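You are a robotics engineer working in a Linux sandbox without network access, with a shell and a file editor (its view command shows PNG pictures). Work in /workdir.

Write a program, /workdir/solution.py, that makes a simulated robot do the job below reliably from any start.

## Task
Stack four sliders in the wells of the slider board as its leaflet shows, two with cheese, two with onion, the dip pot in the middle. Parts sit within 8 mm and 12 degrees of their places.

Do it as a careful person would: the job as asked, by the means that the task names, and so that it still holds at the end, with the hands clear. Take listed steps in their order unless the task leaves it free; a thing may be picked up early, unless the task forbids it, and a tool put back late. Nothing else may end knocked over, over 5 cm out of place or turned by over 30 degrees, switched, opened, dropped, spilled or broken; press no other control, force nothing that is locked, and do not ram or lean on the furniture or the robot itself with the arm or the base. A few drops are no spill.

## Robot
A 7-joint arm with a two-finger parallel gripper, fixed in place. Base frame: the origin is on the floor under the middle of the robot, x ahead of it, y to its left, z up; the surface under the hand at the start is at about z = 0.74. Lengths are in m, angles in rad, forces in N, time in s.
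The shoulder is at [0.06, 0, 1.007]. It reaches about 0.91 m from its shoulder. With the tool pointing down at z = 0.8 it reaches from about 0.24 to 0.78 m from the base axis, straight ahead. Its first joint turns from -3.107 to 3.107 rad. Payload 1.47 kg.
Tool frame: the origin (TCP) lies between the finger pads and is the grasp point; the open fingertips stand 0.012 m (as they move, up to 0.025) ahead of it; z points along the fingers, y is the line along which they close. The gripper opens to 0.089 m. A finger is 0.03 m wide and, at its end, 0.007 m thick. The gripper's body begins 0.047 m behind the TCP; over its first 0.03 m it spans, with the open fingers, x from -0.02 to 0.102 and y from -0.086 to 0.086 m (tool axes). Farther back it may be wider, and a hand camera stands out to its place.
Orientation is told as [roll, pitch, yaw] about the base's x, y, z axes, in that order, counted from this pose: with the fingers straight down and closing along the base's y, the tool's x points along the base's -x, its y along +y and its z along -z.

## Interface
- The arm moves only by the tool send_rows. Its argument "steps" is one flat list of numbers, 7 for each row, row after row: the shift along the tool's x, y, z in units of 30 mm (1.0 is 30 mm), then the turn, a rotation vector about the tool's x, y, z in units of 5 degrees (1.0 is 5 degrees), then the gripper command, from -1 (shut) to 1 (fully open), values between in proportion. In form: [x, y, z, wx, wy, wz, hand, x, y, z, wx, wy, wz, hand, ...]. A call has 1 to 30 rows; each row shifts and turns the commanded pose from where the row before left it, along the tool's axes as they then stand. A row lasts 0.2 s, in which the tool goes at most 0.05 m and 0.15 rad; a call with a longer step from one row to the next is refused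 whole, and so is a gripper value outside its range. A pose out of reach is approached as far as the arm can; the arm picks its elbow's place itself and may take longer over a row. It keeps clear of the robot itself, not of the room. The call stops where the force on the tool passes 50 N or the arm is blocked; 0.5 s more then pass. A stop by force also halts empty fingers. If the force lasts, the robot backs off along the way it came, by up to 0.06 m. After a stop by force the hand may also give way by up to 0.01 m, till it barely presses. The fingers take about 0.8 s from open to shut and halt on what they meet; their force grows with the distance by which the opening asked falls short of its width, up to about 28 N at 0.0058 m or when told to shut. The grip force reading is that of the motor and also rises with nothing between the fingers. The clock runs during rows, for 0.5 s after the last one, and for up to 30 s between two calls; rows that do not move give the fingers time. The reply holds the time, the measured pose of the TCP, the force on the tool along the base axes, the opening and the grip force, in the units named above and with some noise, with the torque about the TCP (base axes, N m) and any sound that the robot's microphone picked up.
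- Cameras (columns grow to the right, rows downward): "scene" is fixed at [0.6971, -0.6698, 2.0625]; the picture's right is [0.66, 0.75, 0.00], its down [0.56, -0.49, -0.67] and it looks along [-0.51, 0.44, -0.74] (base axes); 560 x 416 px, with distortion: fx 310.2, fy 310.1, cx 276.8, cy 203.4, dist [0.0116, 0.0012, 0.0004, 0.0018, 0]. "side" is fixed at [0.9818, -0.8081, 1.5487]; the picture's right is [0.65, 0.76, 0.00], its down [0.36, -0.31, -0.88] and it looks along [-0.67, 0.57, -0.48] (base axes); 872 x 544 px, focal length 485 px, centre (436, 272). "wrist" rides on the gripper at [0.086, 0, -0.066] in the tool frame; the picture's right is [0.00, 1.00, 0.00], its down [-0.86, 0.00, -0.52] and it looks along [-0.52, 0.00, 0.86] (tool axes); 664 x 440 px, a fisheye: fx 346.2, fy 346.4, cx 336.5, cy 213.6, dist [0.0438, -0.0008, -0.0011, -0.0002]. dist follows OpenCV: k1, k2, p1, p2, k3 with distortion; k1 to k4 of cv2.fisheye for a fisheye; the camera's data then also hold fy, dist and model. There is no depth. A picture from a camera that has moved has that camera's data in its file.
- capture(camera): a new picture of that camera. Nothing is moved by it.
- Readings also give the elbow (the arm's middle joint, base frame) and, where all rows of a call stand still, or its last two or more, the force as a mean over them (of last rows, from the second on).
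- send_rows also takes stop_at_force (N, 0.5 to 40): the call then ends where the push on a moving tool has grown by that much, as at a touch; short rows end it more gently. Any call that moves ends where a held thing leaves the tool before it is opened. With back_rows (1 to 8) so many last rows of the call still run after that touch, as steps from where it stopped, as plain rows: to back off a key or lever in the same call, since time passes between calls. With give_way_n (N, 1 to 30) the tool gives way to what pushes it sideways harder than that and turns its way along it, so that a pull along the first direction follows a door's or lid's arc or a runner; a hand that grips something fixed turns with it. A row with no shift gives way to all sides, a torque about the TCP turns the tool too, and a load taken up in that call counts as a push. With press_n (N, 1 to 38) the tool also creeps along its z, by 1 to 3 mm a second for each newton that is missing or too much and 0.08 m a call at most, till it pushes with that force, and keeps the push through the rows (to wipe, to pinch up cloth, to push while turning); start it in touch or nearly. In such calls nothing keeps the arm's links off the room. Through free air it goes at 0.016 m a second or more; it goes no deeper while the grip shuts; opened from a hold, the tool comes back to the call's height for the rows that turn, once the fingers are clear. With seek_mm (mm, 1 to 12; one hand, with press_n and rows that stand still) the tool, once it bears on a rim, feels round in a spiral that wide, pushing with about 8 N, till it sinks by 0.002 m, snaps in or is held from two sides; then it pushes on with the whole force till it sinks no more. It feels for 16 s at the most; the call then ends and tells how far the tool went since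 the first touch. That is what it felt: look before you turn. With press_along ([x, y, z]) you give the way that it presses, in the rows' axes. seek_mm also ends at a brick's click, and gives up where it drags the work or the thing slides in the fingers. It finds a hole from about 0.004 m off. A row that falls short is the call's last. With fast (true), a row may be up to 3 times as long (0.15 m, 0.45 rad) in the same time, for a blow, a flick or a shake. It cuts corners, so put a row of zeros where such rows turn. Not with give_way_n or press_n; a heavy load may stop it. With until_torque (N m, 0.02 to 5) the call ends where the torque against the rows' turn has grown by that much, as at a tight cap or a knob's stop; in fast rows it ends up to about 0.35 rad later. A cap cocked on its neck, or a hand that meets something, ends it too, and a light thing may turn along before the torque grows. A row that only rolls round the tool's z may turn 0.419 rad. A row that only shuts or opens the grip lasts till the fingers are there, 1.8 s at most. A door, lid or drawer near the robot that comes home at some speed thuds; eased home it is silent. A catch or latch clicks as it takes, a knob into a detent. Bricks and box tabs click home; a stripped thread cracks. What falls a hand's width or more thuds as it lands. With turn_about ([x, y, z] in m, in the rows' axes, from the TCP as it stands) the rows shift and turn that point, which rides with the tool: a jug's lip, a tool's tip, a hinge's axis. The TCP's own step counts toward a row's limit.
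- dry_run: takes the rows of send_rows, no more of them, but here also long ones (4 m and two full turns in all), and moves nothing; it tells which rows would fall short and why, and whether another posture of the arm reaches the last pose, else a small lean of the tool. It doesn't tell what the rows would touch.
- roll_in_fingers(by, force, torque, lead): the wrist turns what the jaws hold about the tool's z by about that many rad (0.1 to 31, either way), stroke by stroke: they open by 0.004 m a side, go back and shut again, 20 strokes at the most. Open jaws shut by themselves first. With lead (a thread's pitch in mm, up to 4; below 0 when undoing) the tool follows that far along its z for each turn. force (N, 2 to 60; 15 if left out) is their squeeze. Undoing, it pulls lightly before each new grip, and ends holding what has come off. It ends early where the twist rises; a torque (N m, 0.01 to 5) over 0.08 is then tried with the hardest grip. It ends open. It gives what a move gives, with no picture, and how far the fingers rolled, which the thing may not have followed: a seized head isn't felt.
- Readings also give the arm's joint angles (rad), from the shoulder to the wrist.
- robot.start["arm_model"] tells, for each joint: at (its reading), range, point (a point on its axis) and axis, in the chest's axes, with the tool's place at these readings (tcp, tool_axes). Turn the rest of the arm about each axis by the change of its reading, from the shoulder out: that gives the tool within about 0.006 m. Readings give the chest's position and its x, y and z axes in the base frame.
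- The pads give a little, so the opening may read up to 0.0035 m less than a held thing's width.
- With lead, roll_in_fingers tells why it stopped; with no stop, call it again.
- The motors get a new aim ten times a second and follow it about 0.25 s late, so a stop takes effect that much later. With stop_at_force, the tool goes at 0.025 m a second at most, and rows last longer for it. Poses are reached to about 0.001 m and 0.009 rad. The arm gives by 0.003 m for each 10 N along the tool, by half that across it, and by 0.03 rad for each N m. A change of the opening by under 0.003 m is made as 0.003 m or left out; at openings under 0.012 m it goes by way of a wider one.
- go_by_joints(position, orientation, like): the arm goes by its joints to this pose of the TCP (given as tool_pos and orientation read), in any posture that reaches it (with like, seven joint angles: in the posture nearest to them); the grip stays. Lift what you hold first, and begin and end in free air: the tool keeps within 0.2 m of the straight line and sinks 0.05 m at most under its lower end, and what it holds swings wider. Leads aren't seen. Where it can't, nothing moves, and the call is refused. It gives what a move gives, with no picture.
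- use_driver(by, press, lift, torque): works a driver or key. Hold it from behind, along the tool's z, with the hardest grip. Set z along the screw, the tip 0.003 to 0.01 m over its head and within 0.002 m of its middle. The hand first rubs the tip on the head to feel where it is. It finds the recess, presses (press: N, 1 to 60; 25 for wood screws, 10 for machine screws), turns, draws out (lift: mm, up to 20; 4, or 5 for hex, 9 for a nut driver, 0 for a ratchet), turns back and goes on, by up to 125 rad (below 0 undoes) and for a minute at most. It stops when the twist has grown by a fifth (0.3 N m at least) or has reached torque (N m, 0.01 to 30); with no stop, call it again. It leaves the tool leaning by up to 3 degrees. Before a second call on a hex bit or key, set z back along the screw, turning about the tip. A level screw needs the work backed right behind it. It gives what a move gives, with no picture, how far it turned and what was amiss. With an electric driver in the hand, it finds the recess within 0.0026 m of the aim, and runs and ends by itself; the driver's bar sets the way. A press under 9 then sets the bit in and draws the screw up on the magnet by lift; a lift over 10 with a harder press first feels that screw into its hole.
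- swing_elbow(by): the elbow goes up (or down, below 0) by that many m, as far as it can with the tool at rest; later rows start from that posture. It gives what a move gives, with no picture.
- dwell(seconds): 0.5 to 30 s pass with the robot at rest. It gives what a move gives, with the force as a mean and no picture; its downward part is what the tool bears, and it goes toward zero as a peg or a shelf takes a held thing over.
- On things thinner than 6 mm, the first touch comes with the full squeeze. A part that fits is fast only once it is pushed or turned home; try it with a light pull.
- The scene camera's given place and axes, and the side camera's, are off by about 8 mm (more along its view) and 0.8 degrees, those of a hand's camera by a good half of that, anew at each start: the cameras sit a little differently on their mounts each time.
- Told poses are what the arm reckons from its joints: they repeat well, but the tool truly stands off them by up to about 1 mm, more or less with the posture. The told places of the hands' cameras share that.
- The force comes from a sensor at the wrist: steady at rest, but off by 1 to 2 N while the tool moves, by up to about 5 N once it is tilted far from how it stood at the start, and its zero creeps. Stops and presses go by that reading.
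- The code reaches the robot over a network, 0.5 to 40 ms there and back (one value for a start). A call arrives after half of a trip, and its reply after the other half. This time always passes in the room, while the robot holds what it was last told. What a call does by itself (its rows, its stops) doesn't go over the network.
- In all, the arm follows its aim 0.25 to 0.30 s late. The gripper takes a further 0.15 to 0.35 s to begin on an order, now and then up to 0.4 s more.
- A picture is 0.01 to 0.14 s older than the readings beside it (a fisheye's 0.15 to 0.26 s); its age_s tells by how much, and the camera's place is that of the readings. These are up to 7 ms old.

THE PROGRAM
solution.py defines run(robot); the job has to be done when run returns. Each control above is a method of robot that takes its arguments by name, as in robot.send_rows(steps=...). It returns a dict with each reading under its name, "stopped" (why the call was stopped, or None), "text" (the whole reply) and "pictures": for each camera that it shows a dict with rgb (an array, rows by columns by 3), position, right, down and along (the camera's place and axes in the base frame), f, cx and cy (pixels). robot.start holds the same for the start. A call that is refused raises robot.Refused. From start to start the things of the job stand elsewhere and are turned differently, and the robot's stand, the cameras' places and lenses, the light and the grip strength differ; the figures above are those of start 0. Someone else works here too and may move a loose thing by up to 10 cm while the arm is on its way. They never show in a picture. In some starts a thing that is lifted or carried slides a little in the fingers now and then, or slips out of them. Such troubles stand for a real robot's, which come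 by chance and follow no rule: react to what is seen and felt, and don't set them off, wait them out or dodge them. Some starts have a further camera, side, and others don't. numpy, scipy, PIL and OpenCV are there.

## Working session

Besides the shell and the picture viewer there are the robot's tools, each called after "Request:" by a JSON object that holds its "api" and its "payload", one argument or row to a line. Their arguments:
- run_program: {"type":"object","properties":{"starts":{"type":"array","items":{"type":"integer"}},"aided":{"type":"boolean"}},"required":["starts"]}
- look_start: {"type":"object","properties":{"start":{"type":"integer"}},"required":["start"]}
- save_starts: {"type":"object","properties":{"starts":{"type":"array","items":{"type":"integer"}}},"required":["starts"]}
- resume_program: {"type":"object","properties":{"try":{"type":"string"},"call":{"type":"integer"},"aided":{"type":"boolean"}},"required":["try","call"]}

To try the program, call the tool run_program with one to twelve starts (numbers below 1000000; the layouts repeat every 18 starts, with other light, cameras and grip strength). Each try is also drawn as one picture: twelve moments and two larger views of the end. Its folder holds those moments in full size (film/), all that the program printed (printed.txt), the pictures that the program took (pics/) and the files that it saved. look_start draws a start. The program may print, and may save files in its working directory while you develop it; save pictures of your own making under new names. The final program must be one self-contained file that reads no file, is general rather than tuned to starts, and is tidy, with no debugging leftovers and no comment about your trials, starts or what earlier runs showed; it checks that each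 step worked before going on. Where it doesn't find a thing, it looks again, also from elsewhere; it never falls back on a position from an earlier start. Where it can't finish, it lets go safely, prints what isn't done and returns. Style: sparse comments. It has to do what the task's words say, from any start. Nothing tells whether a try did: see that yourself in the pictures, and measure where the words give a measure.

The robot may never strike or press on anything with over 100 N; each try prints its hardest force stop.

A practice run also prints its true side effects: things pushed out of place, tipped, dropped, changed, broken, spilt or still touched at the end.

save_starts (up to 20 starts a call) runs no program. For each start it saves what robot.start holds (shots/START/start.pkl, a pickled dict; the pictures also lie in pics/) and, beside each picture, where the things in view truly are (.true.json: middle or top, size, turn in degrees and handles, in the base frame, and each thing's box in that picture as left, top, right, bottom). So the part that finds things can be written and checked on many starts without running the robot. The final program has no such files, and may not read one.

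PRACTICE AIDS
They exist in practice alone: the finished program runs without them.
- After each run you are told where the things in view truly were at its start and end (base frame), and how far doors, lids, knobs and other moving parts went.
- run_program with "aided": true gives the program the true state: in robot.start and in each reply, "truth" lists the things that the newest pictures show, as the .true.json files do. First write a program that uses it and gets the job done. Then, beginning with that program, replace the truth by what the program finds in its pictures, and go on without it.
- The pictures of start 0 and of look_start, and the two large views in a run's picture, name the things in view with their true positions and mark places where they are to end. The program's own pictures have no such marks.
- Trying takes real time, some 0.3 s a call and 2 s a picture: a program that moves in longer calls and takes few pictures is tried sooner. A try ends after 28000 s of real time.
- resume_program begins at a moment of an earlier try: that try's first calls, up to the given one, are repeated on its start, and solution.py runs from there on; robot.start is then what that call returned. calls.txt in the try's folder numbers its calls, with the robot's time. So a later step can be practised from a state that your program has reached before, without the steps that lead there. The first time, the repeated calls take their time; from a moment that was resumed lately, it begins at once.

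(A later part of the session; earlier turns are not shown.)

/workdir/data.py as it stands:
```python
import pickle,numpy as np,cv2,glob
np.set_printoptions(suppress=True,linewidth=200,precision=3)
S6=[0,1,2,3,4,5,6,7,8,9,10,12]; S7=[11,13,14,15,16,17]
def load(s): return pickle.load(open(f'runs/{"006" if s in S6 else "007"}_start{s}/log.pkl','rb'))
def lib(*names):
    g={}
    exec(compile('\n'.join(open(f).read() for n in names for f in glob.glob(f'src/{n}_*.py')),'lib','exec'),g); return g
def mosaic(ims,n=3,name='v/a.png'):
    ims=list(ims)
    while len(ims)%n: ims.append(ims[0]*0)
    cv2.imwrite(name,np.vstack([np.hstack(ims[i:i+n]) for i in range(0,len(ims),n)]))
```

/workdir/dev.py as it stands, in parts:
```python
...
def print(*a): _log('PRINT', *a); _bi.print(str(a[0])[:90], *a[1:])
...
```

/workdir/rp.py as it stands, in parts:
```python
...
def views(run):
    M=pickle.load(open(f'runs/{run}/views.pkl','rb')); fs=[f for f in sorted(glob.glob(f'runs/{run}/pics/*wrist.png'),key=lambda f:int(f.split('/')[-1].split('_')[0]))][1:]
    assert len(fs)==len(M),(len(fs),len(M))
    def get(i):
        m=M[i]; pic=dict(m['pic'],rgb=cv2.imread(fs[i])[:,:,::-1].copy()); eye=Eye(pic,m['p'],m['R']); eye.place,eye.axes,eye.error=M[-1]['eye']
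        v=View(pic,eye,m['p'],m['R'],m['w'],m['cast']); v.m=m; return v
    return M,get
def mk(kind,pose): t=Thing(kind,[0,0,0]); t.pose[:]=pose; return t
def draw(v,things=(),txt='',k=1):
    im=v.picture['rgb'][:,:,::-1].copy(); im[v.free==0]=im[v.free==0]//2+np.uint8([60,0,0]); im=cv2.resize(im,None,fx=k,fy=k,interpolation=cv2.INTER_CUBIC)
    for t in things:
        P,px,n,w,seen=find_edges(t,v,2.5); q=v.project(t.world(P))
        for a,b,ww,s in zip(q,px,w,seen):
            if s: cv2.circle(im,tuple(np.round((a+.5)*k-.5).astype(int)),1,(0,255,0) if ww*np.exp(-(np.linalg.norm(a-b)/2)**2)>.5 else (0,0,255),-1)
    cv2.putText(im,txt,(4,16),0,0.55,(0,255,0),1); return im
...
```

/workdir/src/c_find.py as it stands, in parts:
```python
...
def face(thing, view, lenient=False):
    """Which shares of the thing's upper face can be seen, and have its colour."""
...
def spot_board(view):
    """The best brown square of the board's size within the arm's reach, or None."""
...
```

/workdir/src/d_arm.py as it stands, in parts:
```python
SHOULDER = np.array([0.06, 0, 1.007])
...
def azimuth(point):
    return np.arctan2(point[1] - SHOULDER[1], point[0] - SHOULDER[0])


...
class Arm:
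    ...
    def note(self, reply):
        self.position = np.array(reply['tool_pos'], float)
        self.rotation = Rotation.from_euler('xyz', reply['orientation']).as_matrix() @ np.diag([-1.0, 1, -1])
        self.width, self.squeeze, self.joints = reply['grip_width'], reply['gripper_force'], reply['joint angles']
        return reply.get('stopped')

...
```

Request:
{"api": "run_program", "payload": {
  "starts": [33,36,37,38,39,40,41,42],
  "aided": true
}}

```text
start 33: the program ran to its end; ended at 612 s after 453 calls; force stops 0; side effects: none; picture: runs/023_start33/film.png
truly, at the start (base frame, m): slider board middle [0.458, 0.561, 0.748], turned -46.0 degrees; dip pot middle [0.306, 0.5, 0.755], turned 128.0 degrees; bun base middle [0.226, 0.444, 0.748], turned 61.0 degrees; grilled patty middle [0.343, 0.433, 0.747], turned 138.0 degrees; cheese square middle [0.485, 0.244, 0.751], turned -45.0 degrees; bun top middle [0.126, 0.572, 0.756], turned 135.0 degrees; bun base middle [0.244, 0.572, 0.752], turned -155.0 degrees; grilled patty middle [0.484, 0.362, 0.751], turned 170.0 degrees; cheese square middle [0.543, 0.303, 0.751], turned -39.0 degrees; bun top middle [0.185, 0.631, 0.756], turned -175.0 degrees; bun base middle [0.303, 0.631, 0.752], turned -85.0 degrees; grilled patty middle [0.543, 0.421, 0.751], turned -155.0 degrees; onion slice middle [0.602, 0.362, 0.752], turned -33.0 degrees; bun top middle [0.243, 0.69, 0.756], turned -125.0 degrees; bun base middle [0.361, 0.69, 0.752], turned -15.0 degrees; grilled patty middle [0.601, 0.48, 0.751], turned -120.0 degrees
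truly, at the end (base frame, m): slider board middle [0.458, 0.561, 0.748], turned -46.0 degrees; dip pot middle [0.458, 0.56, 0.767], turned 108.0 degrees; bun base middle [0.385, 0.563, 0.76], turned 34.0 degrees; grilled patty middle [0.385, 0.563, 0.775], turned 124.0 degrees; cheese square middle [0.457, 0.487, 0.784], turned -46.0 degrees; bun top middle [0.385, 0.562, 0.799], turned 100.0 degrees; bun base middle [0.461, 0.634, 0.76], turned 176.0 degrees; grilled patty middle [0.456, 0.488, 0.775], turned 173.0 degrees; cheese square middle [0.385, 0.563, 0.784], turned -47.0 degrees; bun top middle [0.461, 0.634, 0.801], turned 150.0 degrees; bun base middle [0.457, 0.487, 0.76], turned -118.0 degrees; grilled patty middle [0.532, 0.558, 0.775], turned -153.0 degrees; onion slice middle [0.533, 0.559, 0.785], turned -23.0 degrees; bun top middle [0.457, 0.487, 0.799], turned -156.0 degrees; bun base middle [0.532, 0.559, 0.76], turned -45.0 degrees; grilled patty middle [0.46, 0.634, 0.775], turned -118.0 degrees
Trying again: the bun top is no longer where it was seen.
Done: four sliders and the dip pot are on the board.

start 36: the program ran to its end; ended at 600 s after 451 calls; force stops 0; side effects: none; picture: runs/023_start36/film.png
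truly, at the start (base frame, m): slider board middle [0.455, 0.466, 0.748], turned -46.0 degrees; dip pot middle [0.524, 0.59, 0.755], turned -137.0 degrees; bun base middle [0.215, 0.48, 0.752], turned 138.0 degrees; grilled patty middle [0.417, 0.209, 0.751], turned 136.0 degrees; cheese square middle [0.477, 0.151, 0.751], turned -44.0 degrees; bun top middle [0.167, 0.568, 0.756], turned -107.0 degrees; bun base middle [0.271, 0.542, 0.752], turned -152.0 degrees; grilled patty middle [0.475, 0.269, 0.751], turned 171.0 degrees; cheese square middle [0.535, 0.21, 0.751], turned -38.0 degrees; bun top middle [0.247, 0.383, 0.752], turned 52.0 degrees; bun base middle [0.326, 0.604, 0.752], turned -82.0 degrees; grilled patty middle [0.344, 0.345, 0.747], turned -94.0 degrees; onion slice middle [0.593, 0.269, 0.752], turned -32.0 degrees; bun top middle [0.263, 0.66, 0.756], turned -122.0 degrees; bun base middle [0.381, 0.665, 0.752], turned -12.0 degrees; grilled patty middle [0.597, 0.381, 0.751], turned -51.0 degrees
truly, at the end (base frame, m): slider board middle [0.455, 0.466, 0.748], turned -46.0 degrees; dip pot middle [0.456, 0.467, 0.767], turned -145.0 degrees; bun base middle [0.382, 0.468, 0.76], turned 110.0 degrees; grilled patty middle [0.453, 0.393, 0.775], turned 149.0 degrees; cheese square middle [0.453, 0.393, 0.784], turned -46.0 degrees; bun top middle [0.382, 0.469, 0.799], turned -143.0 degrees; bun base middle [0.453, 0.393, 0.76], turned -177.0 degrees; grilled patty middle [0.529, 0.465, 0.775], turned -178.0 degrees; cheese square middle [0.382, 0.468, 0.784], turned -46.0 degrees; bun top middle [0.528, 0.465, 0.801], turned 32.0 degrees; bun base middle [0.528, 0.466, 0.76], turned -89.0 degrees; grilled patty middle [0.381, 0.468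, 0.775], turned -101.0 degrees; onion slice middle [0.529, 0.465, 0.785], turned -15.0 degrees; bun top middle [0.455, 0.394, 0.799], turned -150.0 degrees; bun base middle [0.457, 0.541, 0.76], turned -101.0 degrees; grilled patty middle [0.456, 0.54, 0.775], turned -12.0 degrees
Trying again: the bun base is no longer where it was seen.
Done: four sliders and the dip pot are on the board.

start 37: the program ran to its end; ended at 619 s after 459 calls; force stops 0; side effects: none; picture: runs/023_start37/film.png
truly, at the start (base frame, m): slider board middle [0.261, 0.573, 0.748], turned -55.0 degrees; dip pot middle [0.128, 0.49, 0.755], turned -146.0 degrees; bun base middle [0.021, 0.586, 0.752], turned 133.0 degrees; grilled patty middle [0.235, 0.329, 0.751], turned -66.0 degrees; cheese square middle [0.307, 0.269, 0.751], turned -46.0 degrees; bun top middle [-0.036, 0.647, 0.756], turned 133.0 degrees; bun base middle [0.082, 0.643, 0.752], turned -157.0 degrees; grilled patty middle [0.309, 0.387, 0.751], turned 169.0 degrees; cheese square middle [0.367, 0.327, 0.751], turned -40.0 degrees; bun top middle [0.024, 0.704, 0.756], turned -177.0 degrees; bun base middle [0.142, 0.7, 0.752], turned -87.0 degrees; grilled patty middle [0.369, 0.445, 0.751], turned -156.0 degrees; onion slice middle [0.427, 0.384, 0.752], turned -34.0 degrees; bun top middle [0.085, 0.761, 0.756], turned -127.0 degrees; bun base middle [0.203, 0.757, 0.752], turned -17.0 degrees; grilled patty middle [0.363, 0.224, 0.747], turned -139.0 degrees
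truly, at the end (base frame, m): slider board middle [0.261, 0.573, 0.748], turned -55.0 degrees; dip pot middle [0.261, 0.574, 0.767], turned -160.0 degrees; bun base middle [0.189, 0.586, 0.76], turned 74.0 degrees; grilled patty middle [0.334, 0.56, 0.775], turned -93.0 degrees; cheese square middle [0.249, 0.501, 0.784], turned -55.0 degrees; bun top middle [0.189, 0.586, 0.799], turned 69.0 degrees; bun base middle [0.249, 0.502, 0.76], turned 150.0 degrees; grilled patty middle [0.273, 0.645, 0.775], turned 147.0 degrees; cheese square middle [0.189, 0.587, 0.784], turned -56.0 degrees; bun top middle [0.249, 0.502, 0.799], turned 125.0 degrees; bun base middle [0.274, 0.646, 0.76], turned -135.0 degrees; grilled patty middle [0.188, 0.586, 0.775], turned -170.0 degrees; onion slice middle [0.334, 0.561, 0.785], turned -46.0 degrees; bun top middle [0.273, 0.646, 0.801], turned -179.0 degrees; bun base middle [0.334, 0.561, 0.76], turned -61.0 degrees; grilled patty middle [0.248, 0.501, 0.775], turned -111.0 degrees
Trying again: the dip pot is no longer where it was seen.
Trying again: the bun top is no longer where it was seen.
Done: four sliders and the dip pot are on the board.

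start 38: the program ran to its end; ended at 607 s after 453 calls; force stops 0; side effects: none; picture: runs/023_start38/film.png
truly, at the start (base frame, m): slider board middle [0.377, 0.546, 0.748], turned -45.0 degrees; dip pot middle [0.23, 0.405, 0.755], turned 24.0 degrees; bun base middle [0.112, 0.516, 0.752], turned 135.0 degrees; grilled patty middle [0.257, 0.316, 0.747], turned -12.0 degrees; cheese square middle [0.428, 0.26, 0.751], turned -49.0 degrees; bun top middle [0.053, 0.575, 0.756], turned 135.0 degrees; bun base middle [0.169, 0.452, 0.748], turned -127.0 degrees; grilled patty middle [0.436, 0.378, 0.751], turned 166.0 degrees; cheese square middle [0.491, 0.315, 0.751], turned -43.0 degrees; bun top middle [0.111, 0.634, 0.756], turned -175.0 degrees; bun base middle [0.229, 0.634, 0.752], turned -85.0 degrees; grilled patty middle [0.498, 0.432, 0.751], turned -159.0 degrees; onion slice middle [0.553, 0.369, 0.752], turned -37.0 degrees; bun top middle [0.169, 0.693, 0.756], turned -125.0 degrees; bun base middle [0.287, 0.693, 0.752], turned -15.0 degrees; grilled patty middle [0.561, 0.487, 0.751], turned -124.0 degrees
truly, at the end (base frame, m): slider board middle [0.378, 0.546, 0.748], turned -45.0 degrees; dip pot middle [0.377, 0.546, 0.767], turned 1.0 degrees; bun base middle [0.305, 0.547, 0.76], turned 97.0 degrees; grilled patty middle [0.451, 0.546, 0.775], turned -25.0 degrees; cheese square middle [0.378, 0.473, 0.784], turned -44.0 degrees; bun top middle [0.304, 0.546, 0.799], turned 90.0 degrees; bun base middle [0.378, 0.473, 0.76], turned -158.0 degrees; grilled patty middle [0.304, 0.546, 0.775], turned 166.0 degrees; cheese square middle [0.305, 0.547, 0.784], turned -45.0 degrees; bun top middle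 [0.378, 0.62, 0.801], turned 145.0 degrees; bun base middle [0.378, 0.619, 0.76], turned -121.0 degrees; grilled patty middle [0.378, 0.473, 0.775], turned -158.0 degrees; onion slice middle [0.378, 0.619, 0.785], turned -29.0 degrees; bun top middle [0.378, 0.472, 0.799], turned -161.0 degrees; bun base middle [0.451, 0.547, 0.76], turned -49.0 degrees; grilled patty middle [0.378, 0.619, 0.775], turned -124.0 degrees
Trying again: the bun base is no longer where it was seen.
Done: four sliders and the dip pot are on the board.

start 39: the program ran to its end; ended at 580 s after 436 calls; force stops 0; side effects: none; picture: runs/023_start39/film.png
truly, at the start (base frame, m): slider board middle [0.332, 0.435, 0.748], turned -141.0 degrees; dip pot middle [0.157, 0.32, 0.755], turned -54.0 degrees; bun base middle [0.066, 0.419, 0.752], turned 133.0 degrees; grilled patty middle [0.512, 0.164, 0.747], turned 137.0 degrees; cheese square middle [0.379, 0.138, 0.751], turned -45.0 degrees; bun top middle [0.009, 0.48, 0.756], turned 133.0 degrees; bun base middle [0.127, 0.475, 0.752], turned -157.0 degrees; grilled patty middle [0.32, 0.192, 0.751], turned 143.0 degrees; cheese square middle [0.437, 0.197, 0.751], turned -39.0 degrees; bun top middle [0.07, 0.537, 0.756], turned -177.0 degrees; bun base middle [0.188, 0.531, 0.752], turned -87.0 degrees; grilled patty middle [0.253, 0.288, 0.747], turned -115.0 degrees; onion slice middle [0.496, 0.256, 0.752], turned -33.0 degrees; bun top middle [0.13, 0.593, 0.756], turned -127.0 degrees; bun base middle [0.248, 0.588, 0.752], turned -17.0 degrees; grilled patty middle [0.431, 0.3, 0.751], turned -53.0 degrees
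truly, at the end (base frame, m): slider board middle [0.332, 0.435, 0.748], turned -141.0 degrees; dip pot middle [0.331, 0.436, 0.767], turned -88.0 degrees; bun base middle [0.259, 0.443, 0.76], turned 83.0 degrees; grilled patty middle [0.324, 0.362, 0.775], turned 157.0 degrees; cheese square middle [0.325, 0.362, 0.784], turned -51.0 degrees; bun top middle [0.259, 0.443, 0.799], turned 75.0 degrees; bun base middle [0.339, 0.509, 0.76], turned 160.0 degrees; grilled patty middle [0.259, 0.443, 0.775], turned 146.0 degrees; cheese square middle [0.259, 0.443, 0.784], turned -51.0 degrees; bun top middle [0.34, 0.51, 0.801], turned 133.0 degrees; bun base middle [0.325, 0.363, 0.76], turned -124.0 degrees; grilled patty middle [0.405, 0.428, 0.775], turned -132.0 degrees; onion slice middle [0.405, 0.429, 0.785], turned -24.0 degrees; bun top middle [0.325, 0.362, 0.799], turned -171.0 degrees; bun base middle [0.405, 0.429, 0.76], turned -50.0 degrees; grilled patty middle [0.34, 0.509, 0.775], turned -38.0 degrees
Done: four sliders and the dip pot are on the board.

start 40: the program ran to its end; ended at 621 s after 450 calls; force stops 0; side effects: none; picture: runs/023_start40/film.png
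truly, at the start (base frame, m): slider board middle [0.257, 0.51, 0.748], turned -53.0 degrees; dip pot middle [0.09, 0.418, 0.755], turned 88.0 degrees; bun base middle [0.059, 0.539, 0.752], turned 135.0 degrees; grilled patty middle [0.302, 0.319, 0.751], turned 131.0 degrees; cheese square middle [0.357, 0.256, 0.751], turned -49.0 degrees; bun top middle [-0.001, 0.598, 0.756], turned 135.0 degrees; bun base middle [0.117, 0.598, 0.752], turned -155.0 degrees; grilled patty middle [0.387, 0.64, 0.747], turned 146.0 degrees; cheese square middle [0.419, 0.31, 0.751], turned -43.0 degrees; bun top middle [0.057, 0.657, 0.756], turned -175.0 degrees; bun base middle [0.176, 0.657, 0.752], turned -85.0 degrees; grilled patty middle [0.426, 0.428, 0.751], turned -159.0 degrees; onion slice middle [0.482, 0.365, 0.752], turned -37.0 degrees; bun top middle [0.116, 0.716, 0.756], turned -125.0 degrees; bun base middle [0.234, 0.716, 0.752], turned -15.0 degrees; grilled patty middle [0.489, 0.483, 0.751], turned -124.0 degrees
truly, at the end (base frame, m): slider board middle [0.257, 0.51, 0.748], turned -53.0 degrees; dip pot middle [0.257, 0.51, 0.767], turned 39.0 degrees; bun base middle [0.185, 0.521, 0.76], turned 75.0 degrees; grilled patty middle [0.247, 0.437, 0.775], turned 116.0 degrees; cheese square middle [0.247, 0.438, 0.784], turned -53.0 degrees; bun top middle [0.184, 0.521, 0.799], turned 76.0 degrees; bun base middle [0.247, 0.438, 0.76], turned 158.0 degrees; grilled patty middle [0.184, 0.521, 0.775], turned 97.0 degrees; cheese square middle [0.185, 0.521, 0.784], turned -54.0 degrees; bun top middle [0.247, 0.438, 0.799], turned 132.0 degrees; bun base middle [0.331, 0.5, 0.76], turned -129.0 degrees; grilled patty middle [0.266, 0.582, 0.775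], turned -171.0 degrees; onion slice middle [0.268, 0.583, 0.785], turned -41.0 degrees; bun top middle [0.33, 0.5, 0.801], turned -176.0 degrees; bun base middle [0.268, 0.583, 0.76], turned -69.0 degrees; grilled patty middle [0.33, 0.5, 0.775], turned -128.0 degrees
Trying again: the bun base is no longer where it was seen.
Done: four sliders and the dip pot are on the board.

start 41: the program ran to its end; ended at 576 s after 436 calls; force stops 0; side effects: none; picture: runs/023_start41/film.png
truly, at the start (base frame, m): slider board middle [0.371, 0.467, 0.748], turned -53.0 degrees; dip pot middle [0.286, 0.296, 0.755], turned 9.0 degrees; bun base middle [0.128, 0.462, 0.752], turned 134.0 degrees; grilled patty middle [0.356, 0.226, 0.751], turned 134.0 degrees; cheese square middle [0.414, 0.165, 0.751], turned -46.0 degrees; bun top middle [0.069, 0.523, 0.756], turned 134.0 degrees; bun base middle [0.194, 0.381, 0.748], turned -86.0 degrees; grilled patty middle [0.416, 0.283, 0.751], turned 169.0 degrees; cheese square middle [0.474, 0.222, 0.751], turned -40.0 degrees; bun top middle [0.129, 0.58, 0.756], turned -176.0 degrees; bun base middle [0.205, 0.536, 0.752], turned 44.0 degrees; grilled patty middle [0.476, 0.34, 0.751], turned -156.0 degrees; onion slice middle [0.534, 0.28, 0.752], turned -34.0 degrees; bun top middle [0.189, 0.637, 0.756], turned -126.0 degrees; bun base middle [0.307, 0.634, 0.752], turned -16.0 degrees; grilled patty middle [0.536, 0.398, 0.751], turned -121.0 degrees
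truly, at the end (base frame, m): slider board middle [0.371, 0.467, 0.748], turned -53.0 degrees; dip pot middle [0.371, 0.467, 0.767], turned -7.0 degrees; bun base middle [0.298, 0.477, 0.76], turned 89.0 degrees; grilled patty middle [0.361, 0.394, 0.775], turned 133.0 degrees; cheese square middle [0.361, 0.394, 0.784], turned -53.0 degrees; bun top middle [0.298, 0.477, 0.799], turned 82.0 degrees; bun base middle [0.361, 0.394, 0.76], turned -119.0 degrees; grilled patty middle [0.444, 0.457, 0.775], turned 167.0 degrees; cheese square middle [0.299, 0.477, 0.784], turned -53.0 degrees; bun top middle [0.361, 0.394, 0.799], turned 138.0 degrees; bun base middle [0.382, 0.54, 0.76], turned 6.0 degrees; grilled patty middle [0.297, 0.477, 0.775], turned -158.0 degrees; onion slice middle [0.444, 0.458, 0.785], turned -28.0 degrees; bun top middle [0.381, 0.54, 0.801], turned -168.0 degrees; bun base middle [0.444, 0.458, 0.76], turned -55.0 degrees; grilled patty middle [0.38, 0.539, 0.775], turned -124.0 degrees
Done: four sliders and the dip pot are on the board.

start 42: the program ran to its end; ended at 117 s after 72 calls; force stops 0; side effects: none; picture: runs/023_start42/film.png
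truly, at the start (base frame, m): slider board middle [0.344, 0.529, 0.748], turned -56.0 degrees; dip pot middle [0.215, 0.383, 0.755], turned -48.0 degrees; bun base middle [0.174, 0.469, 0.748], turned -16.0 degrees; grilled patty middle [0.284, 0.346, 0.747], turned 12.0 degrees; cheese square middle [0.449, 0.251, 0.751], turned -43.0 degrees; bun top middle [0.043, 0.582, 0.756], turned 135.0 degrees; bun base middle [0.161, 0.58, 0.752], turned -155.0 degrees; grilled patty middle [0.445, 0.369, 0.751], turned 172.0 degrees; cheese square middle [0.506, 0.311, 0.751], turned -37.0 degrees; bun top middle [0.103, 0.64, 0.756], turned -175.0 degrees; bun base middle [0.416, 0.669, 0.748], turned 132.0 degrees; grilled patty middle [0.502, 0.429, 0.751], turned -153.0 degrees; onion slice middle [0.563, 0.372, 0.752], turned -31.0 degrees; bun top middle [0.162, 0.698, 0.756], turned -125.0 degrees; bun base middle [0.28, 0.696, 0.752], turned -15.0 degrees; grilled patty middle [0.558, 0.49, 0.751], turned -118.0 degrees
truly, at the end (base frame, m): slider board middle [0.344, 0.529, 0.748], turned -56.0 degrees; dip pot middle [0.215, 0.383, 0.755], turned -48.0 degrees; bun base middle [0.174, 0.469, 0.748], turned -16.0 degrees; grilled patty middle [0.284, 0.346, 0.747], turned 12.0 degrees; cheese square middle [0.449, 0.251, 0.751], turned -43.0 degrees; bun top middle [0.043, 0.582, 0.756], turned 135.0 degrees; bun base middle [0.161, 0.58, 0.752], turned -155.0 degrees; grilled patty middle [0.445, 0.369, 0.751], turned 172.0 degrees; cheese square middle [0.506, 0.311, 0.751], turned -37.0 degrees; bun top middle [0.103, 0.64, 0.756], turned -175.0 degrees; bun base middle [0.416, 0.669, 0.748], turned 132.0 degrees; grilled patty middle [0.502, 0.429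, 0.751], turned -153.0 degrees; onion slice middle [0.563, 0.372, 0.752], turned -31.0 degrees; bun top middle [0.162, 0.698, 0.756], turned -125.0 degrees; bun base middle [0.28, 0.696, 0.752], turned -15.0 degrees; grilled patty middle [0.558, 0.49, 0.751], turned -118.0 degrees
Leaving out a view: the arm was held up (None).
Stopping: the board was not found.
Not done: 1 x dip pot, 4 x bun base, 4 x patty, 2 x onion, 2 x cheese, 4 x bun top
```

```bash
cd /workdir && grep -v '   \. ' runs/023_start42/trace.txt | cut -c1-150 | tr '\n' ';' | sed 's/  */ /g'; echo; python - <<'E'
from rp import *
M,get=views('023_start42')
mosaic([cv2.resize(draw(get(i),txt=str(i)),None,fx=.6,fy=.6) for i in range(0,min(len(M),12))],4)
for i in range(5):
    v=get(i); b=mk('board',[0.344,0.529,0.74,0,0,np.radians(34)]); print(i,v.cast,face(b,v),spot_board(v) and spot_board(v).pose)
E
```

```text
 5.6 PIC 0; 9.1 PIC 1; 13.8 PIC 2; 18.2 PIC 3; 22.8 PIC 4; 26.9 PIC 5; 31.6 PIC 6; 35.4 PIC 7; 40.8 PIC 8; 45.2 PIC 9; 49.8 PIC 10; 55.5 PIC 11; 58.4 PIC 12; 63.1 PIC 13; 67.9 PIC 14; 72.5 PIC 15; 85.2 PIC 16; 85.2 UNWIND [1.297, 0.197, -2.094, 2.107, 0.258, 0.805, -0.182]; 92.8 PIC 17; 97.0 PIC 18; 101.2 PIC 19; 105.4 PIC 20; 117.0 PRINT Leaving out a view: the arm was held up (None).; 117.0 PRINT Stopping: the board was not found.; 117.0 PRINT Not done: 1 x dip pot, 4 x bun base, 4 x patty, 2 x onion, 2 x cheese, 4 x bun top; 117.0 CPU 1.524837368;
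0 [1. 1. 1.] (np.float64(1.0), np.float64(0.19642857142857142)) [0.025 0.645 0.74  0.    0.    0.785]
1 [1. 1. 1.] (np.float64(0.8303571428571429), np.float64(0.0)) [0.05  0.775 0.74  0.    0.    0.   ]
2 [1. 1. 1.] (np.float64(0.04591836734693878), np.float64(0.0)) None
3 [1. 1. 1.] (np.float64(0.5369897959183674), np.float64(0.0)) [-0.05  0.71  0.74  0.    0.    0.  ]
4 [1. 1. 1.] (np.float64(0.0), np.float64(0.0)) None
```

View /workdir/v/a.png

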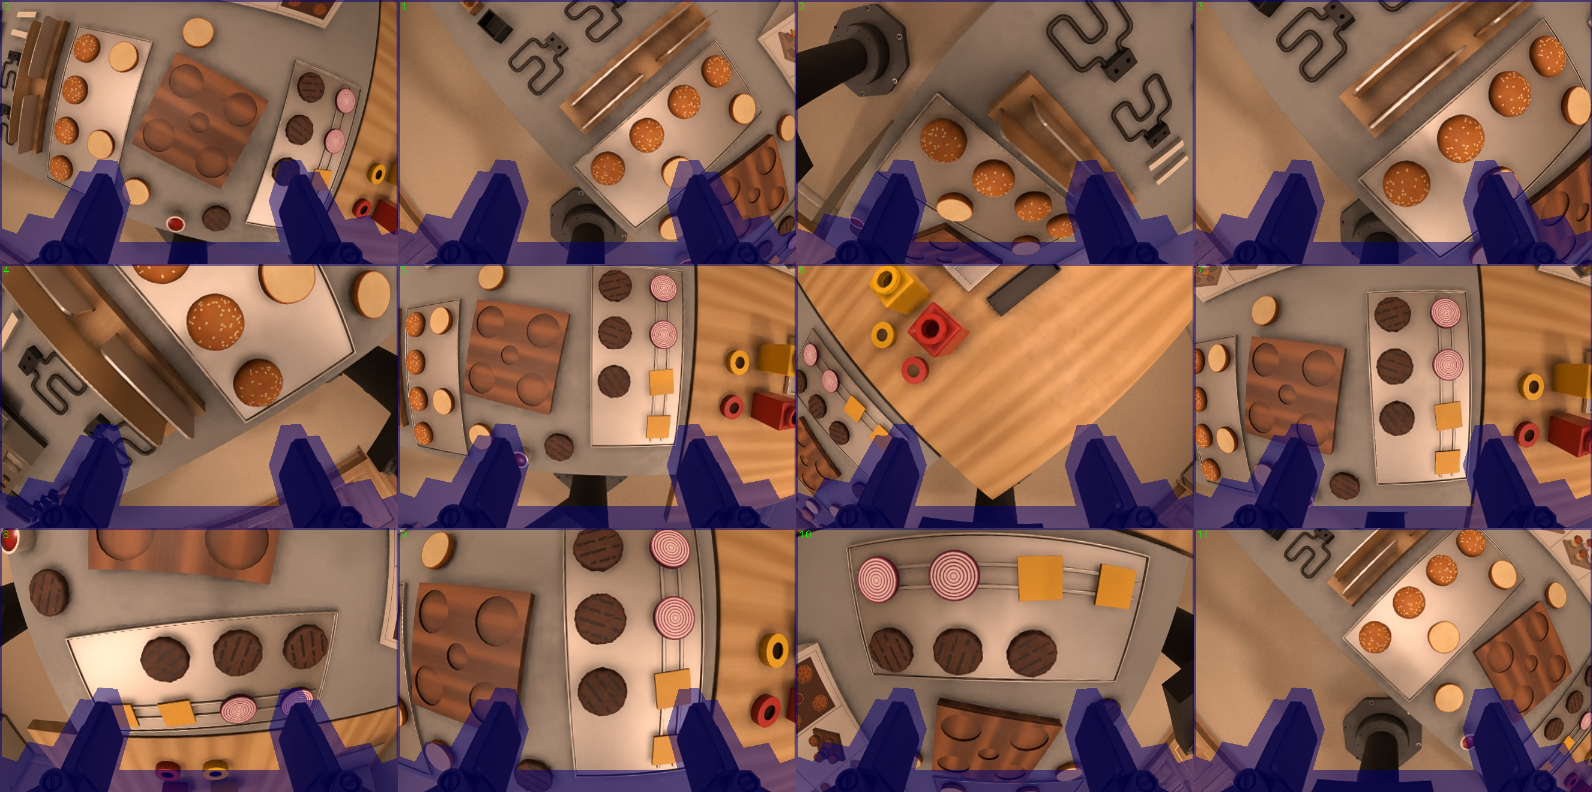

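Request:
{"api": "save_starts", "payload": {
  "starts": [42,43,44,45,46,47,48,49,50,51,52,53,54,55,56,57,58,59,60,61]
}}

```text
shots/42: start.pkl, pics/000_scene.true.json, pics/000_wrist.true.json, pics/000_side.true.json
shots/43: start.pkl, pics/000_scene.true.json, pics/000_wrist.true.json, pics/000_side.true.json
shots/44: start.pkl, pics/000_scene.true.json, pics/000_wrist.true.json, pics/000_side.true.json
shots/45: start.pkl, pics/000_scene.true.json, pics/000_wrist.true.json, pics/000_side.true.json
shots/46: start.pkl, pics/000_scene.true.json, pics/000_wrist.true.json, pics/000_side.true.json
shots/47: start.pkl, pics/000_scene.true.json, pics/000_wrist.true.json, pics/000_side.true.json
shots/48: start.pkl, pics/000_scene.true.json, pics/000_wrist.true.json, pics/000_side.true.json
shots/49: start.pkl, pics/000_scene.true.json, pics/000_wrist.true.json, pics/000_side.true.json
shots/50: start.pkl, pics/000_scene.true.json, pics/000_wrist.true.json, pics/000_side.true.json
shots/51: start.pkl, pics/000_scene.true.json, pics/000_wrist.true.json, pics/000_side.true.json
shots/52: start.pkl, pics/000_scene.true.json, pics/000_wrist.true.json, pics/000_side.true.json
shots/53: start.pkl, pics/000_scene.true.json, pics/000_wrist.true.json, pics/000_side.true.json
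shots/54: start.pkl, pics/000_scene.true.json, pics/000_wrist.true.json, pics/000_side.true.json
shots/55: start.pkl, pics/000_scene.true.json, pics/000_wrist.true.json, pics/000_side.true.json
shots/56: start.pkl, pics/000_scene.true.json, pics/000_wrist.true.json, pics/000_side.true.json
shots/57: start.pkl, pics/000_scene.true.json, pics/000_wrist.true.json, pics/000_side.true.json
shots/58: start.pkl, pics/000_scene.true.json, pics/000_wrist.true.json, pics/000_side.true.json
shots/59: start.pkl, pics/000_scene.true.json, pics/000_wrist.true.json, pics/000_side.true.json
shots/60: start.pkl, pics/000_scene.true.json, pics/000_wrist.true.json, pics/000_side.true.json
shots/61: start.pkl, pics/000_scene.true.json, pics/000_wrist.true.json, pics/000_side.true.json
```

Request:
{"api": "save_starts", "payload": {
  "starts": [62,63,64,65,66,67,68,69,70,71,72,73,74,75,76,77,78,79,80,81]
}}

```text
shots/62: start.pkl, pics/000_scene.true.json, pics/000_wrist.true.json, pics/000_side.true.json
shots/63: start.pkl, pics/000_scene.true.json, pics/000_wrist.true.json, pics/000_side.true.json
shots/64: start.pkl, pics/000_scene.true.json, pics/000_wrist.true.json, pics/000_side.true.json
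shots/65: start.pkl, pics/000_scene.true.json, pics/000_wrist.true.json, pics/000_side.true.json
shots/66: start.pkl, pics/000_scene.true.json, pics/000_wrist.true.json, pics/000_side.true.json
shots/67: start.pkl, pics/000_scene.true.json, pics/000_wrist.true.json, pics/000_side.true.json
shots/68: start.pkl, pics/000_scene.true.json, pics/000_wrist.true.json, pics/000_side.true.json
shots/69: start.pkl, pics/000_scene.true.json, pics/000_wrist.true.json, pics/000_side.true.json
shots/70: start.pkl, pics/000_scene.true.json, pics/000_wrist.true.json, pics/000_side.true.json
shots/71: start.pkl, pics/000_scene.true.json, pics/000_wrist.true.json, pics/000_side.true.json
shots/72: start.pkl, pics/000_scene.true.json, pics/000_wrist.true.json, pics/000_side.true.json
shots/73: start.pkl, pics/000_scene.true.json, pics/000_wrist.true.json, pics/000_side.true.json
shots/74: start.pkl, pics/000_scene.true.json, pics/000_wrist.true.json, pics/000_side.true.json
shots/75: start.pkl, pics/000_scene.true.json, pics/000_wrist.true.json, pics/000_side.true.json
shots/76: start.pkl, pics/000_scene.true.json, pics/000_wrist.true.json, pics/000_side.true.json
shots/77: start.pkl, pics/000_scene.true.json, pics/000_wrist.true.json, pics/000_side.true.json
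shots/78: start.pkl, pics/000_scene.true.json, pics/000_wrist.true.json, pics/000_side.true.json
shots/79: start.pkl, pics/000_scene.true.json, pics/000_wrist.true.json, pics/000_side.true.json
shots/80: start.pkl, pics/000_scene.true.json, pics/000_wrist.true.json, pics/000_side.true.json
shots/81: start.pkl, pics/000_scene.true.json, pics/000_wrist.true.json, pics/000_side.true.json
```

Request:
{"api": "save_starts", "payload": {
  "starts": [82,83,84,85,86,87,88,89,90,91,92,93,94,95,96,97,98,99,100,101]
}}

```text
shots/82: start.pkl, pics/000_scene.true.json, pics/000_wrist.true.json, pics/000_side.true.json
shots/83: start.pkl, pics/000_scene.true.json, pics/000_wrist.true.json, pics/000_side.true.json
shots/84: start.pkl, pics/000_scene.true.json, pics/000_wrist.true.json, pics/000_side.true.json
shots/85: start.pkl, pics/000_scene.true.json, pics/000_wrist.true.json, pics/000_side.true.json
shots/86: start.pkl, pics/000_scene.true.json, pics/000_wrist.true.json, pics/000_side.true.json
shots/87: start.pkl, pics/000_scene.true.json, pics/000_wrist.true.json, pics/000_side.true.json
shots/88: start.pkl, pics/000_scene.true.json, pics/000_wrist.true.json, pics/000_side.true.json
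shots/89: start.pkl, pics/000_scene.true.json, pics/000_wrist.true.json, pics/000_side.true.json
shots/90: start.pkl, pics/000_scene.true.json, pics/000_wrist.true.json, pics/000_side.true.json
shots/91: start.pkl, pics/000_scene.true.json, pics/000_wrist.true.json, pics/000_side.true.json
shots/92: start.pkl, pics/000_scene.true.json, pics/000_wrist.true.json, pics/000_side.true.json
shots/93: start.pkl, pics/000_scene.true.json, pics/000_wrist.true.json, pics/000_side.true.json
shots/94: start.pkl, pics/000_scene.true.json, pics/000_wrist.true.json, pics/000_side.true.json
shots/95: start.pkl, pics/000_scene.true.json, pics/000_wrist.true.json, pics/000_side.true.json
shots/96: start.pkl, pics/000_scene.true.json, pics/000_wrist.true.json, pics/000_side.true.json
shots/97: start.pkl, pics/000_scene.true.json, pics/000_wrist.true.json, pics/000_side.true.json
shots/98: start.pkl, pics/000_scene.true.json, pics/000_wrist.true.json, pics/000_side.true.json
shots/99: start.pkl, pics/000_scene.true.json, pics/000_wrist.true.json, pics/000_side.true.json
shots/100: start.pkl, pics/000_scene.true.json, pics/000_wrist.true.json, pics/000_side.true.json
shots/101: start.pkl, pics/000_scene.true.json, pics/000_wrist.true.json, pics/000_side.true.json
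```

Request:
{"api": "save_starts", "payload": {
  "starts": [102,103,104,105,106,107,108,109,110,111,112,113,114,115,116,117,118,119,120,121]
}}

```text
shots/102: start.pkl, pics/000_scene.true.json, pics/000_wrist.true.json, pics/000_side.true.json
shots/103: start.pkl, pics/000_scene.true.json, pics/000_wrist.true.json, pics/000_side.true.json
shots/104: start.pkl, pics/000_scene.true.json, pics/000_wrist.true.json, pics/000_side.true.json
shots/105: start.pkl, pics/000_scene.true.json, pics/000_wrist.true.json, pics/000_side.true.json
shots/106: start.pkl, pics/000_scene.true.json, pics/000_wrist.true.json, pics/000_side.true.json
shots/107: start.pkl, pics/000_scene.true.json, pics/000_wrist.true.json, pics/000_side.true.json
shots/108: start.pkl, pics/000_scene.true.json, pics/000_wrist.true.json, pics/000_side.true.json
shots/109: start.pkl, pics/000_scene.true.json, pics/000_wrist.true.json, pics/000_side.true.json
shots/110: start.pkl, pics/000_scene.true.json, pics/000_wrist.true.json, pics/000_side.true.json
shots/111: start.pkl, pics/000_scene.true.json, pics/000_wrist.true.json, pics/000_side.true.json
shots/112: start.pkl, pics/000_scene.true.json, pics/000_wrist.true.json, pics/000_side.true.json
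shots/113: start.pkl, pics/000_scene.true.json, pics/000_wrist.true.json, pics/000_side.true.json
shots/114: start.pkl, pics/000_scene.true.json, pics/000_wrist.true.json, pics/000_side.true.json
shots/115: start.pkl, pics/000_scene.true.json, pics/000_wrist.true.json, pics/000_side.true.json
shots/116: start.pkl, pics/000_scene.true.json, pics/000_wrist.true.json, pics/000_side.true.json
shots/117: start.pkl, pics/000_scene.true.json, pics/000_wrist.true.json, pics/000_side.true.json
shots/118: start.pkl, pics/000_scene.true.json, pics/000_wrist.true.json, pics/000_side.true.json
shots/119: start.pkl, pics/000_scene.true.json, pics/000_wrist.true.json, pics/000_side.true.json
shots/120: start.pkl, pics/000_scene.true.json, pics/000_wrist.true.json, pics/000_side.true.json
shots/121: start.pkl, pics/000_scene.true.json, pics/000_wrist.true.json, pics/000_side.true.json
```

Request:
{"api": "save_starts", "payload": {
  "starts": [122,123,124,125,126,127,128,129,130,131,132,133,134,135,136,137,138,139,140,141]
}}

```text
shots/122: start.pkl, pics/000_scene.true.json, pics/000_wrist.true.json, pics/000_side.true.json
shots/123: start.pkl, pics/000_scene.true.json, pics/000_wrist.true.json, pics/000_side.true.json
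shots/124: start.pkl, pics/000_scene.true.json, pics/000_wrist.true.json, pics/000_side.true.json
shots/125: start.pkl, pics/000_scene.true.json, pics/000_wrist.true.json, pics/000_side.true.json
shots/126: start.pkl, pics/000_scene.true.json, pics/000_wrist.true.json, pics/000_side.true.json
shots/127: start.pkl, pics/000_scene.true.json, pics/000_wrist.true.json, pics/000_side.true.json
shots/128: start.pkl, pics/000_scene.true.json, pics/000_wrist.true.json, pics/000_side.true.json
shots/129: start.pkl, pics/000_scene.true.json, pics/000_wrist.true.json, pics/000_side.true.json
shots/130: start.pkl, pics/000_scene.true.json, pics/000_wrist.true.json, pics/000_side.true.json
shots/131: start.pkl, pics/000_scene.true.json, pics/000_wrist.true.json, pics/000_side.true.json
shots/132: start.pkl, pics/000_scene.true.json, pics/000_wrist.true.json, pics/000_side.true.json
shots/133: start.pkl, pics/000_scene.true.json, pics/000_wrist.true.json, pics/000_side.true.json
shots/134: start.pkl, pics/000_scene.true.json, pics/000_wrist.true.json, pics/000_side.true.json
shots/135: start.pkl, pics/000_scene.true.json, pics/000_wrist.true.json, pics/000_side.true.json
shots/136: start.pkl, pics/000_scene.true.json, pics/000_wrist.true.json, pics/000_side.true.json
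shots/137: start.pkl, pics/000_scene.true.json, pics/000_wrist.true.json, pics/000_side.true.json
shots/138: start.pkl, pics/000_scene.true.json, pics/000_wrist.true.json, pics/000_side.true.json
shots/139: start.pkl, pics/000_scene.true.json, pics/000_wrist.true.json, pics/000_side.true.json
shots/140: start.pkl, pics/000_scene.true.json, pics/000_wrist.true.json, pics/000_side.true.json
shots/141: start.pkl, pics/000_scene.true.json, pics/000_wrist.true.json, pics/000_side.true.json
```

```bash
cd /workdir && cat > sv.py <<'E'
from rp import *
import json,os
def start(s):
    S=pickle.load(open(f'shots/{s}/start.pkl','rb'))
    p=np.array(S['tool_pos']); R=Rotation.from_euler('xyz',S['orientation']).as_matrix()@np.diag([-1.,1,-1])
    T=json.load(open(f'shots/{s}/pics/000_scene.true.json'))
    return S,p,R,T
ALL=sorted(int(d) for d in os.listdir('shots') if d.isdigit())
E
python - <<'E'
from sv import *
ims=[]
for s in range(42,142):
    S,p,R,T=start(s); im=cv2.resize(S['pictures']['wrist']['rgb'][:,:,::-1],(160,106),interpolation=cv2.INTER_AREA); cv2.putText(im,str(s),(2,12),0,0.4,(0,255,0),1); ims.append(im)
mosaic(ims,10)
P=np.array([[*start(s)[1],azimuth(start(s)[1]),np.hypot(*(start(s)[1]-SHOULDER)[:2]),*start(s)[0]['joint angles']] for s in ALL]); print(len(P)); print(P.min(0),P.max(0),sep='\n')
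print(json.dumps(start(42)[3])[:500])
E
```

```text
118
[-0.035 -0.059  0.979 -0.145  0.329 -1.908 -0.857 -2.04   1.642 -0.702  1.131 -2.658]
[0.532 0.52  1.088 1.77  0.52  1.763 1.07  1.299 2.435 0.918 1.656 2.452]
{"time_s": 0.0, "things": [{"name": "slider board", "centre": [0.344, 0.529, 0.748], "size": [0.18, 0.18, 0.017], "yaw": -56.0, "tilt": 0, "foot_top_z": [0.74, 0.757], "box": [416, 197, 459, 219]}, {"name": "dip pot", "centre": [0.215, 0.383, 0.755], "size": [0.036, 0.036, 0.03], "yaw": -48.0, "tilt": 0, "foot_top_z": [0.74, 0.77], "box": [405, 209, 413, 217]}, {"name": "bun base", "centre": [0.174, 0.469, 0.748], "size": [0.056, 0.056, 0.016], "yaw": -16.0, "tilt": 0, "foot_top_z": [0.74, 0.756
```

View /workdir/v/a.png

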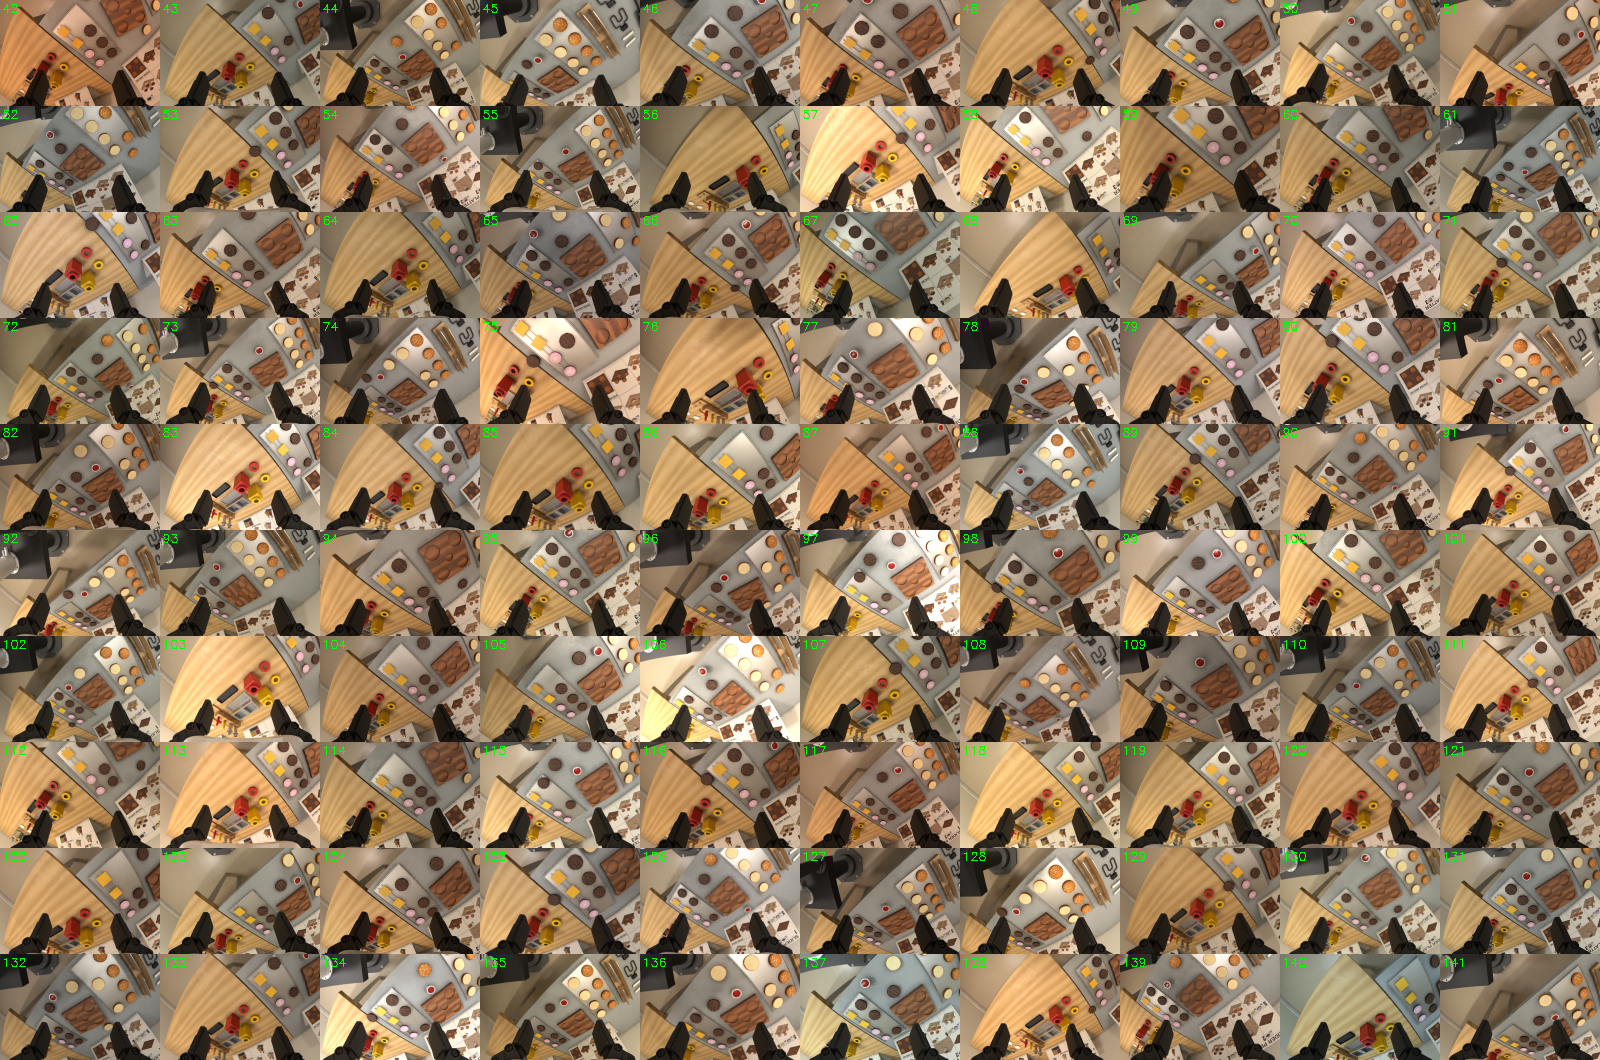

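```bash
cd /workdir && cat > wb.py <<'E'
from sv import *
def old(rgb):
    g=cv2.blur(np.float32(rgb),(5,5))[::3,::3].reshape(-1,3)+1
    g=g[(g.max(1)<240)&(g.min(1)>50)&(g.min(1)>0.75*g.max(1))]
    if len(g)<200: return np.array([1,1,130.])
    c=np.median(g/g[:,1:2],0); return np.array([c[0],c[2],np.median(g[:,1])])
def new(rgb,q=12,k=1.17):
    g=cv2.blur(np.float32(rgb),(5,5))[::3,::3].reshape(-1,3)+1
    g=g[(g.max(1)<250)&(g.min(1)>50)]
    w=g[:,0]/g[:,2]; g=g[w<k*np.percentile(w,q)]
    c=np.median(g/g[:,1:2],0); return np.array([c[0],c[2],np.median(g[:,1])])
if __name__=='__main__':
  D=[];seen=set()
  for d in sorted(glob.glob('runs/0[12][23489]_*')+glob.glob('runs/017*'),reverse=True):
    s=int(d.split('start')[1]); fs=sorted(glob.glob(d+'/pics/*wrist.png'),key=lambda f:int(f.split('/')[-1].split('_')[0]))[1:]
    if s in seen or len(fs)<12: continue
    seen.add(s); ims=[cv2.imread(f)[:,:,::-1] for f in fs[:60:3]]
    o=old(ims[0]); n=new(ims[0]); r=[new(i)[2]/old(i)[2] for i in ims]
    D.append([s,*o,*n,np.min(r),np.median(r),np.max(r)])
  D=np.array(sorted(D)); np.set_printoptions(precision=2)
  print(np.percentile(np.c_[D[:,4]/D[:,1],D[:,5]/D[:,2],D[:,7:]][D[:,0]!=42],[0,10,50,90,100],axis=0)); print(D[np.argsort(D[:,4]/D[:,5])][[0,1,2,-4,-3,-2,-1]])
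  A=np.array([[s,*new(start(s)[0]['pictures']['wrist']['rgb'])] for s in ALL])
  for name,key in (('warm',A[:,1]/A[:,2]),('green',1/(A[:,1]*A[:,2])),('light',A[:,3])): o=np.argsort(key); print(name,A[o[:4]].round(2).tolist(),A[o[-5:]].round(2).tolist())
E
python wb.py; python - <<'E'
from sv import *
for s in ALL:
    q=start(s)[0]['joint angles']
    if q[0]<0 or q[6]>0 or abs(q[2])>1.3: print(s,start(s)[1],q)
E
```

```text
[[0.99 1.   0.9  1.   1.  ]
 [1.   1.   0.95 1.   1.  ]
 [1.   1.   0.99 1.   1.02]
 [1.   1.   1.   1.01 1.05]
 [1.01 1.   1.   1.03 1.09]]
[[ 39.     1.01   0.96 165.64   1.     0.96 165.68   0.95   1.     1.09]
 [ 28.     1.04   0.96 136.34   1.03   0.96 134.72   0.97   1.     1.02]
 [ 22.     1.03   0.95 138.54   1.02   0.95 136.96   0.97   1.     1.02]
 [ 25.     1.1    0.89 141.24   1.1    0.88 144.     0.95   1.     1.03]
 [ 34.     1.1    0.87 153.88   1.1    0.87 157.88   0.96   1.     1.05]
 [ 10.     1.11   0.88 122.36   1.11   0.88 129.32   0.95   1.03   1.08]
 [ 42.     1.     1.   130.     1.24   0.83 115.12   0.83   0.91   0.97]]
warm [[140.0, 0.94, 0.97, 134.28], [137.0, 0.95, 0.98, 157.4], [61.0, 1.0, 0.95, 128.4], [88.0, 1.01, 0.96, 154.44]] [[138.0, 1.14, 0.84, 145.12], [68.0, 1.13, 0.82, 148.12], [10.0, 1.17, 0.83, 126.64], [87.0, 1.19, 0.83, 140.32], [42.0, 1.26, 0.82, 125.32]]
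green [[42.0, 1.26, 0.82, 125.32], [117.0, 1.17, 0.88, 124.48], [79.0, 1.08, 0.95, 154.28], [65.0, 1.06, 0.96, 119.24]] [[135.0, 1.05, 0.87, 145.16], [67.0, 1.0, 0.91, 137.92], [118.0, 1.1, 0.83, 169.04], [140.0, 0.94, 0.97, 134.28], [72.0, 1.04, 0.87, 137.44]]
light [[109.0, 1.1, 0.89, 109.28], [8.0, 1.07, 0.88, 112.84], [64.0, 1.08, 0.88, 115.64], [7.0, 1.1, 0.9, 117.12]] [[134.0, 1.03, 0.96, 175.72], [58.0, 1.06, 0.89, 183.52], [97.0, 1.03, 0.94, 191.2], [12.0, 1.04, 0.91, 195.64], [106.0, 1.06, 0.91, 195.84]]
56 [ 0.463 -0.009  1.002] [1.487, 1.058, -2.04, 2.114, 0.894, 1.656, 2.358]
68 [ 0.459 -0.059  1.024] [-1.663, -0.857, 1.086, 2.08, 0.733, 1.559, 2.36]
76 [0.463 0.004 0.985] [1.527, 1.07, -2.012, 2.152, 0.918, 1.621, 2.386]
103 [ 0.532 -0.043  1.036] [-1.908, -0.829, 1.299, 1.803, 0.791, 1.611, 2.452]
```

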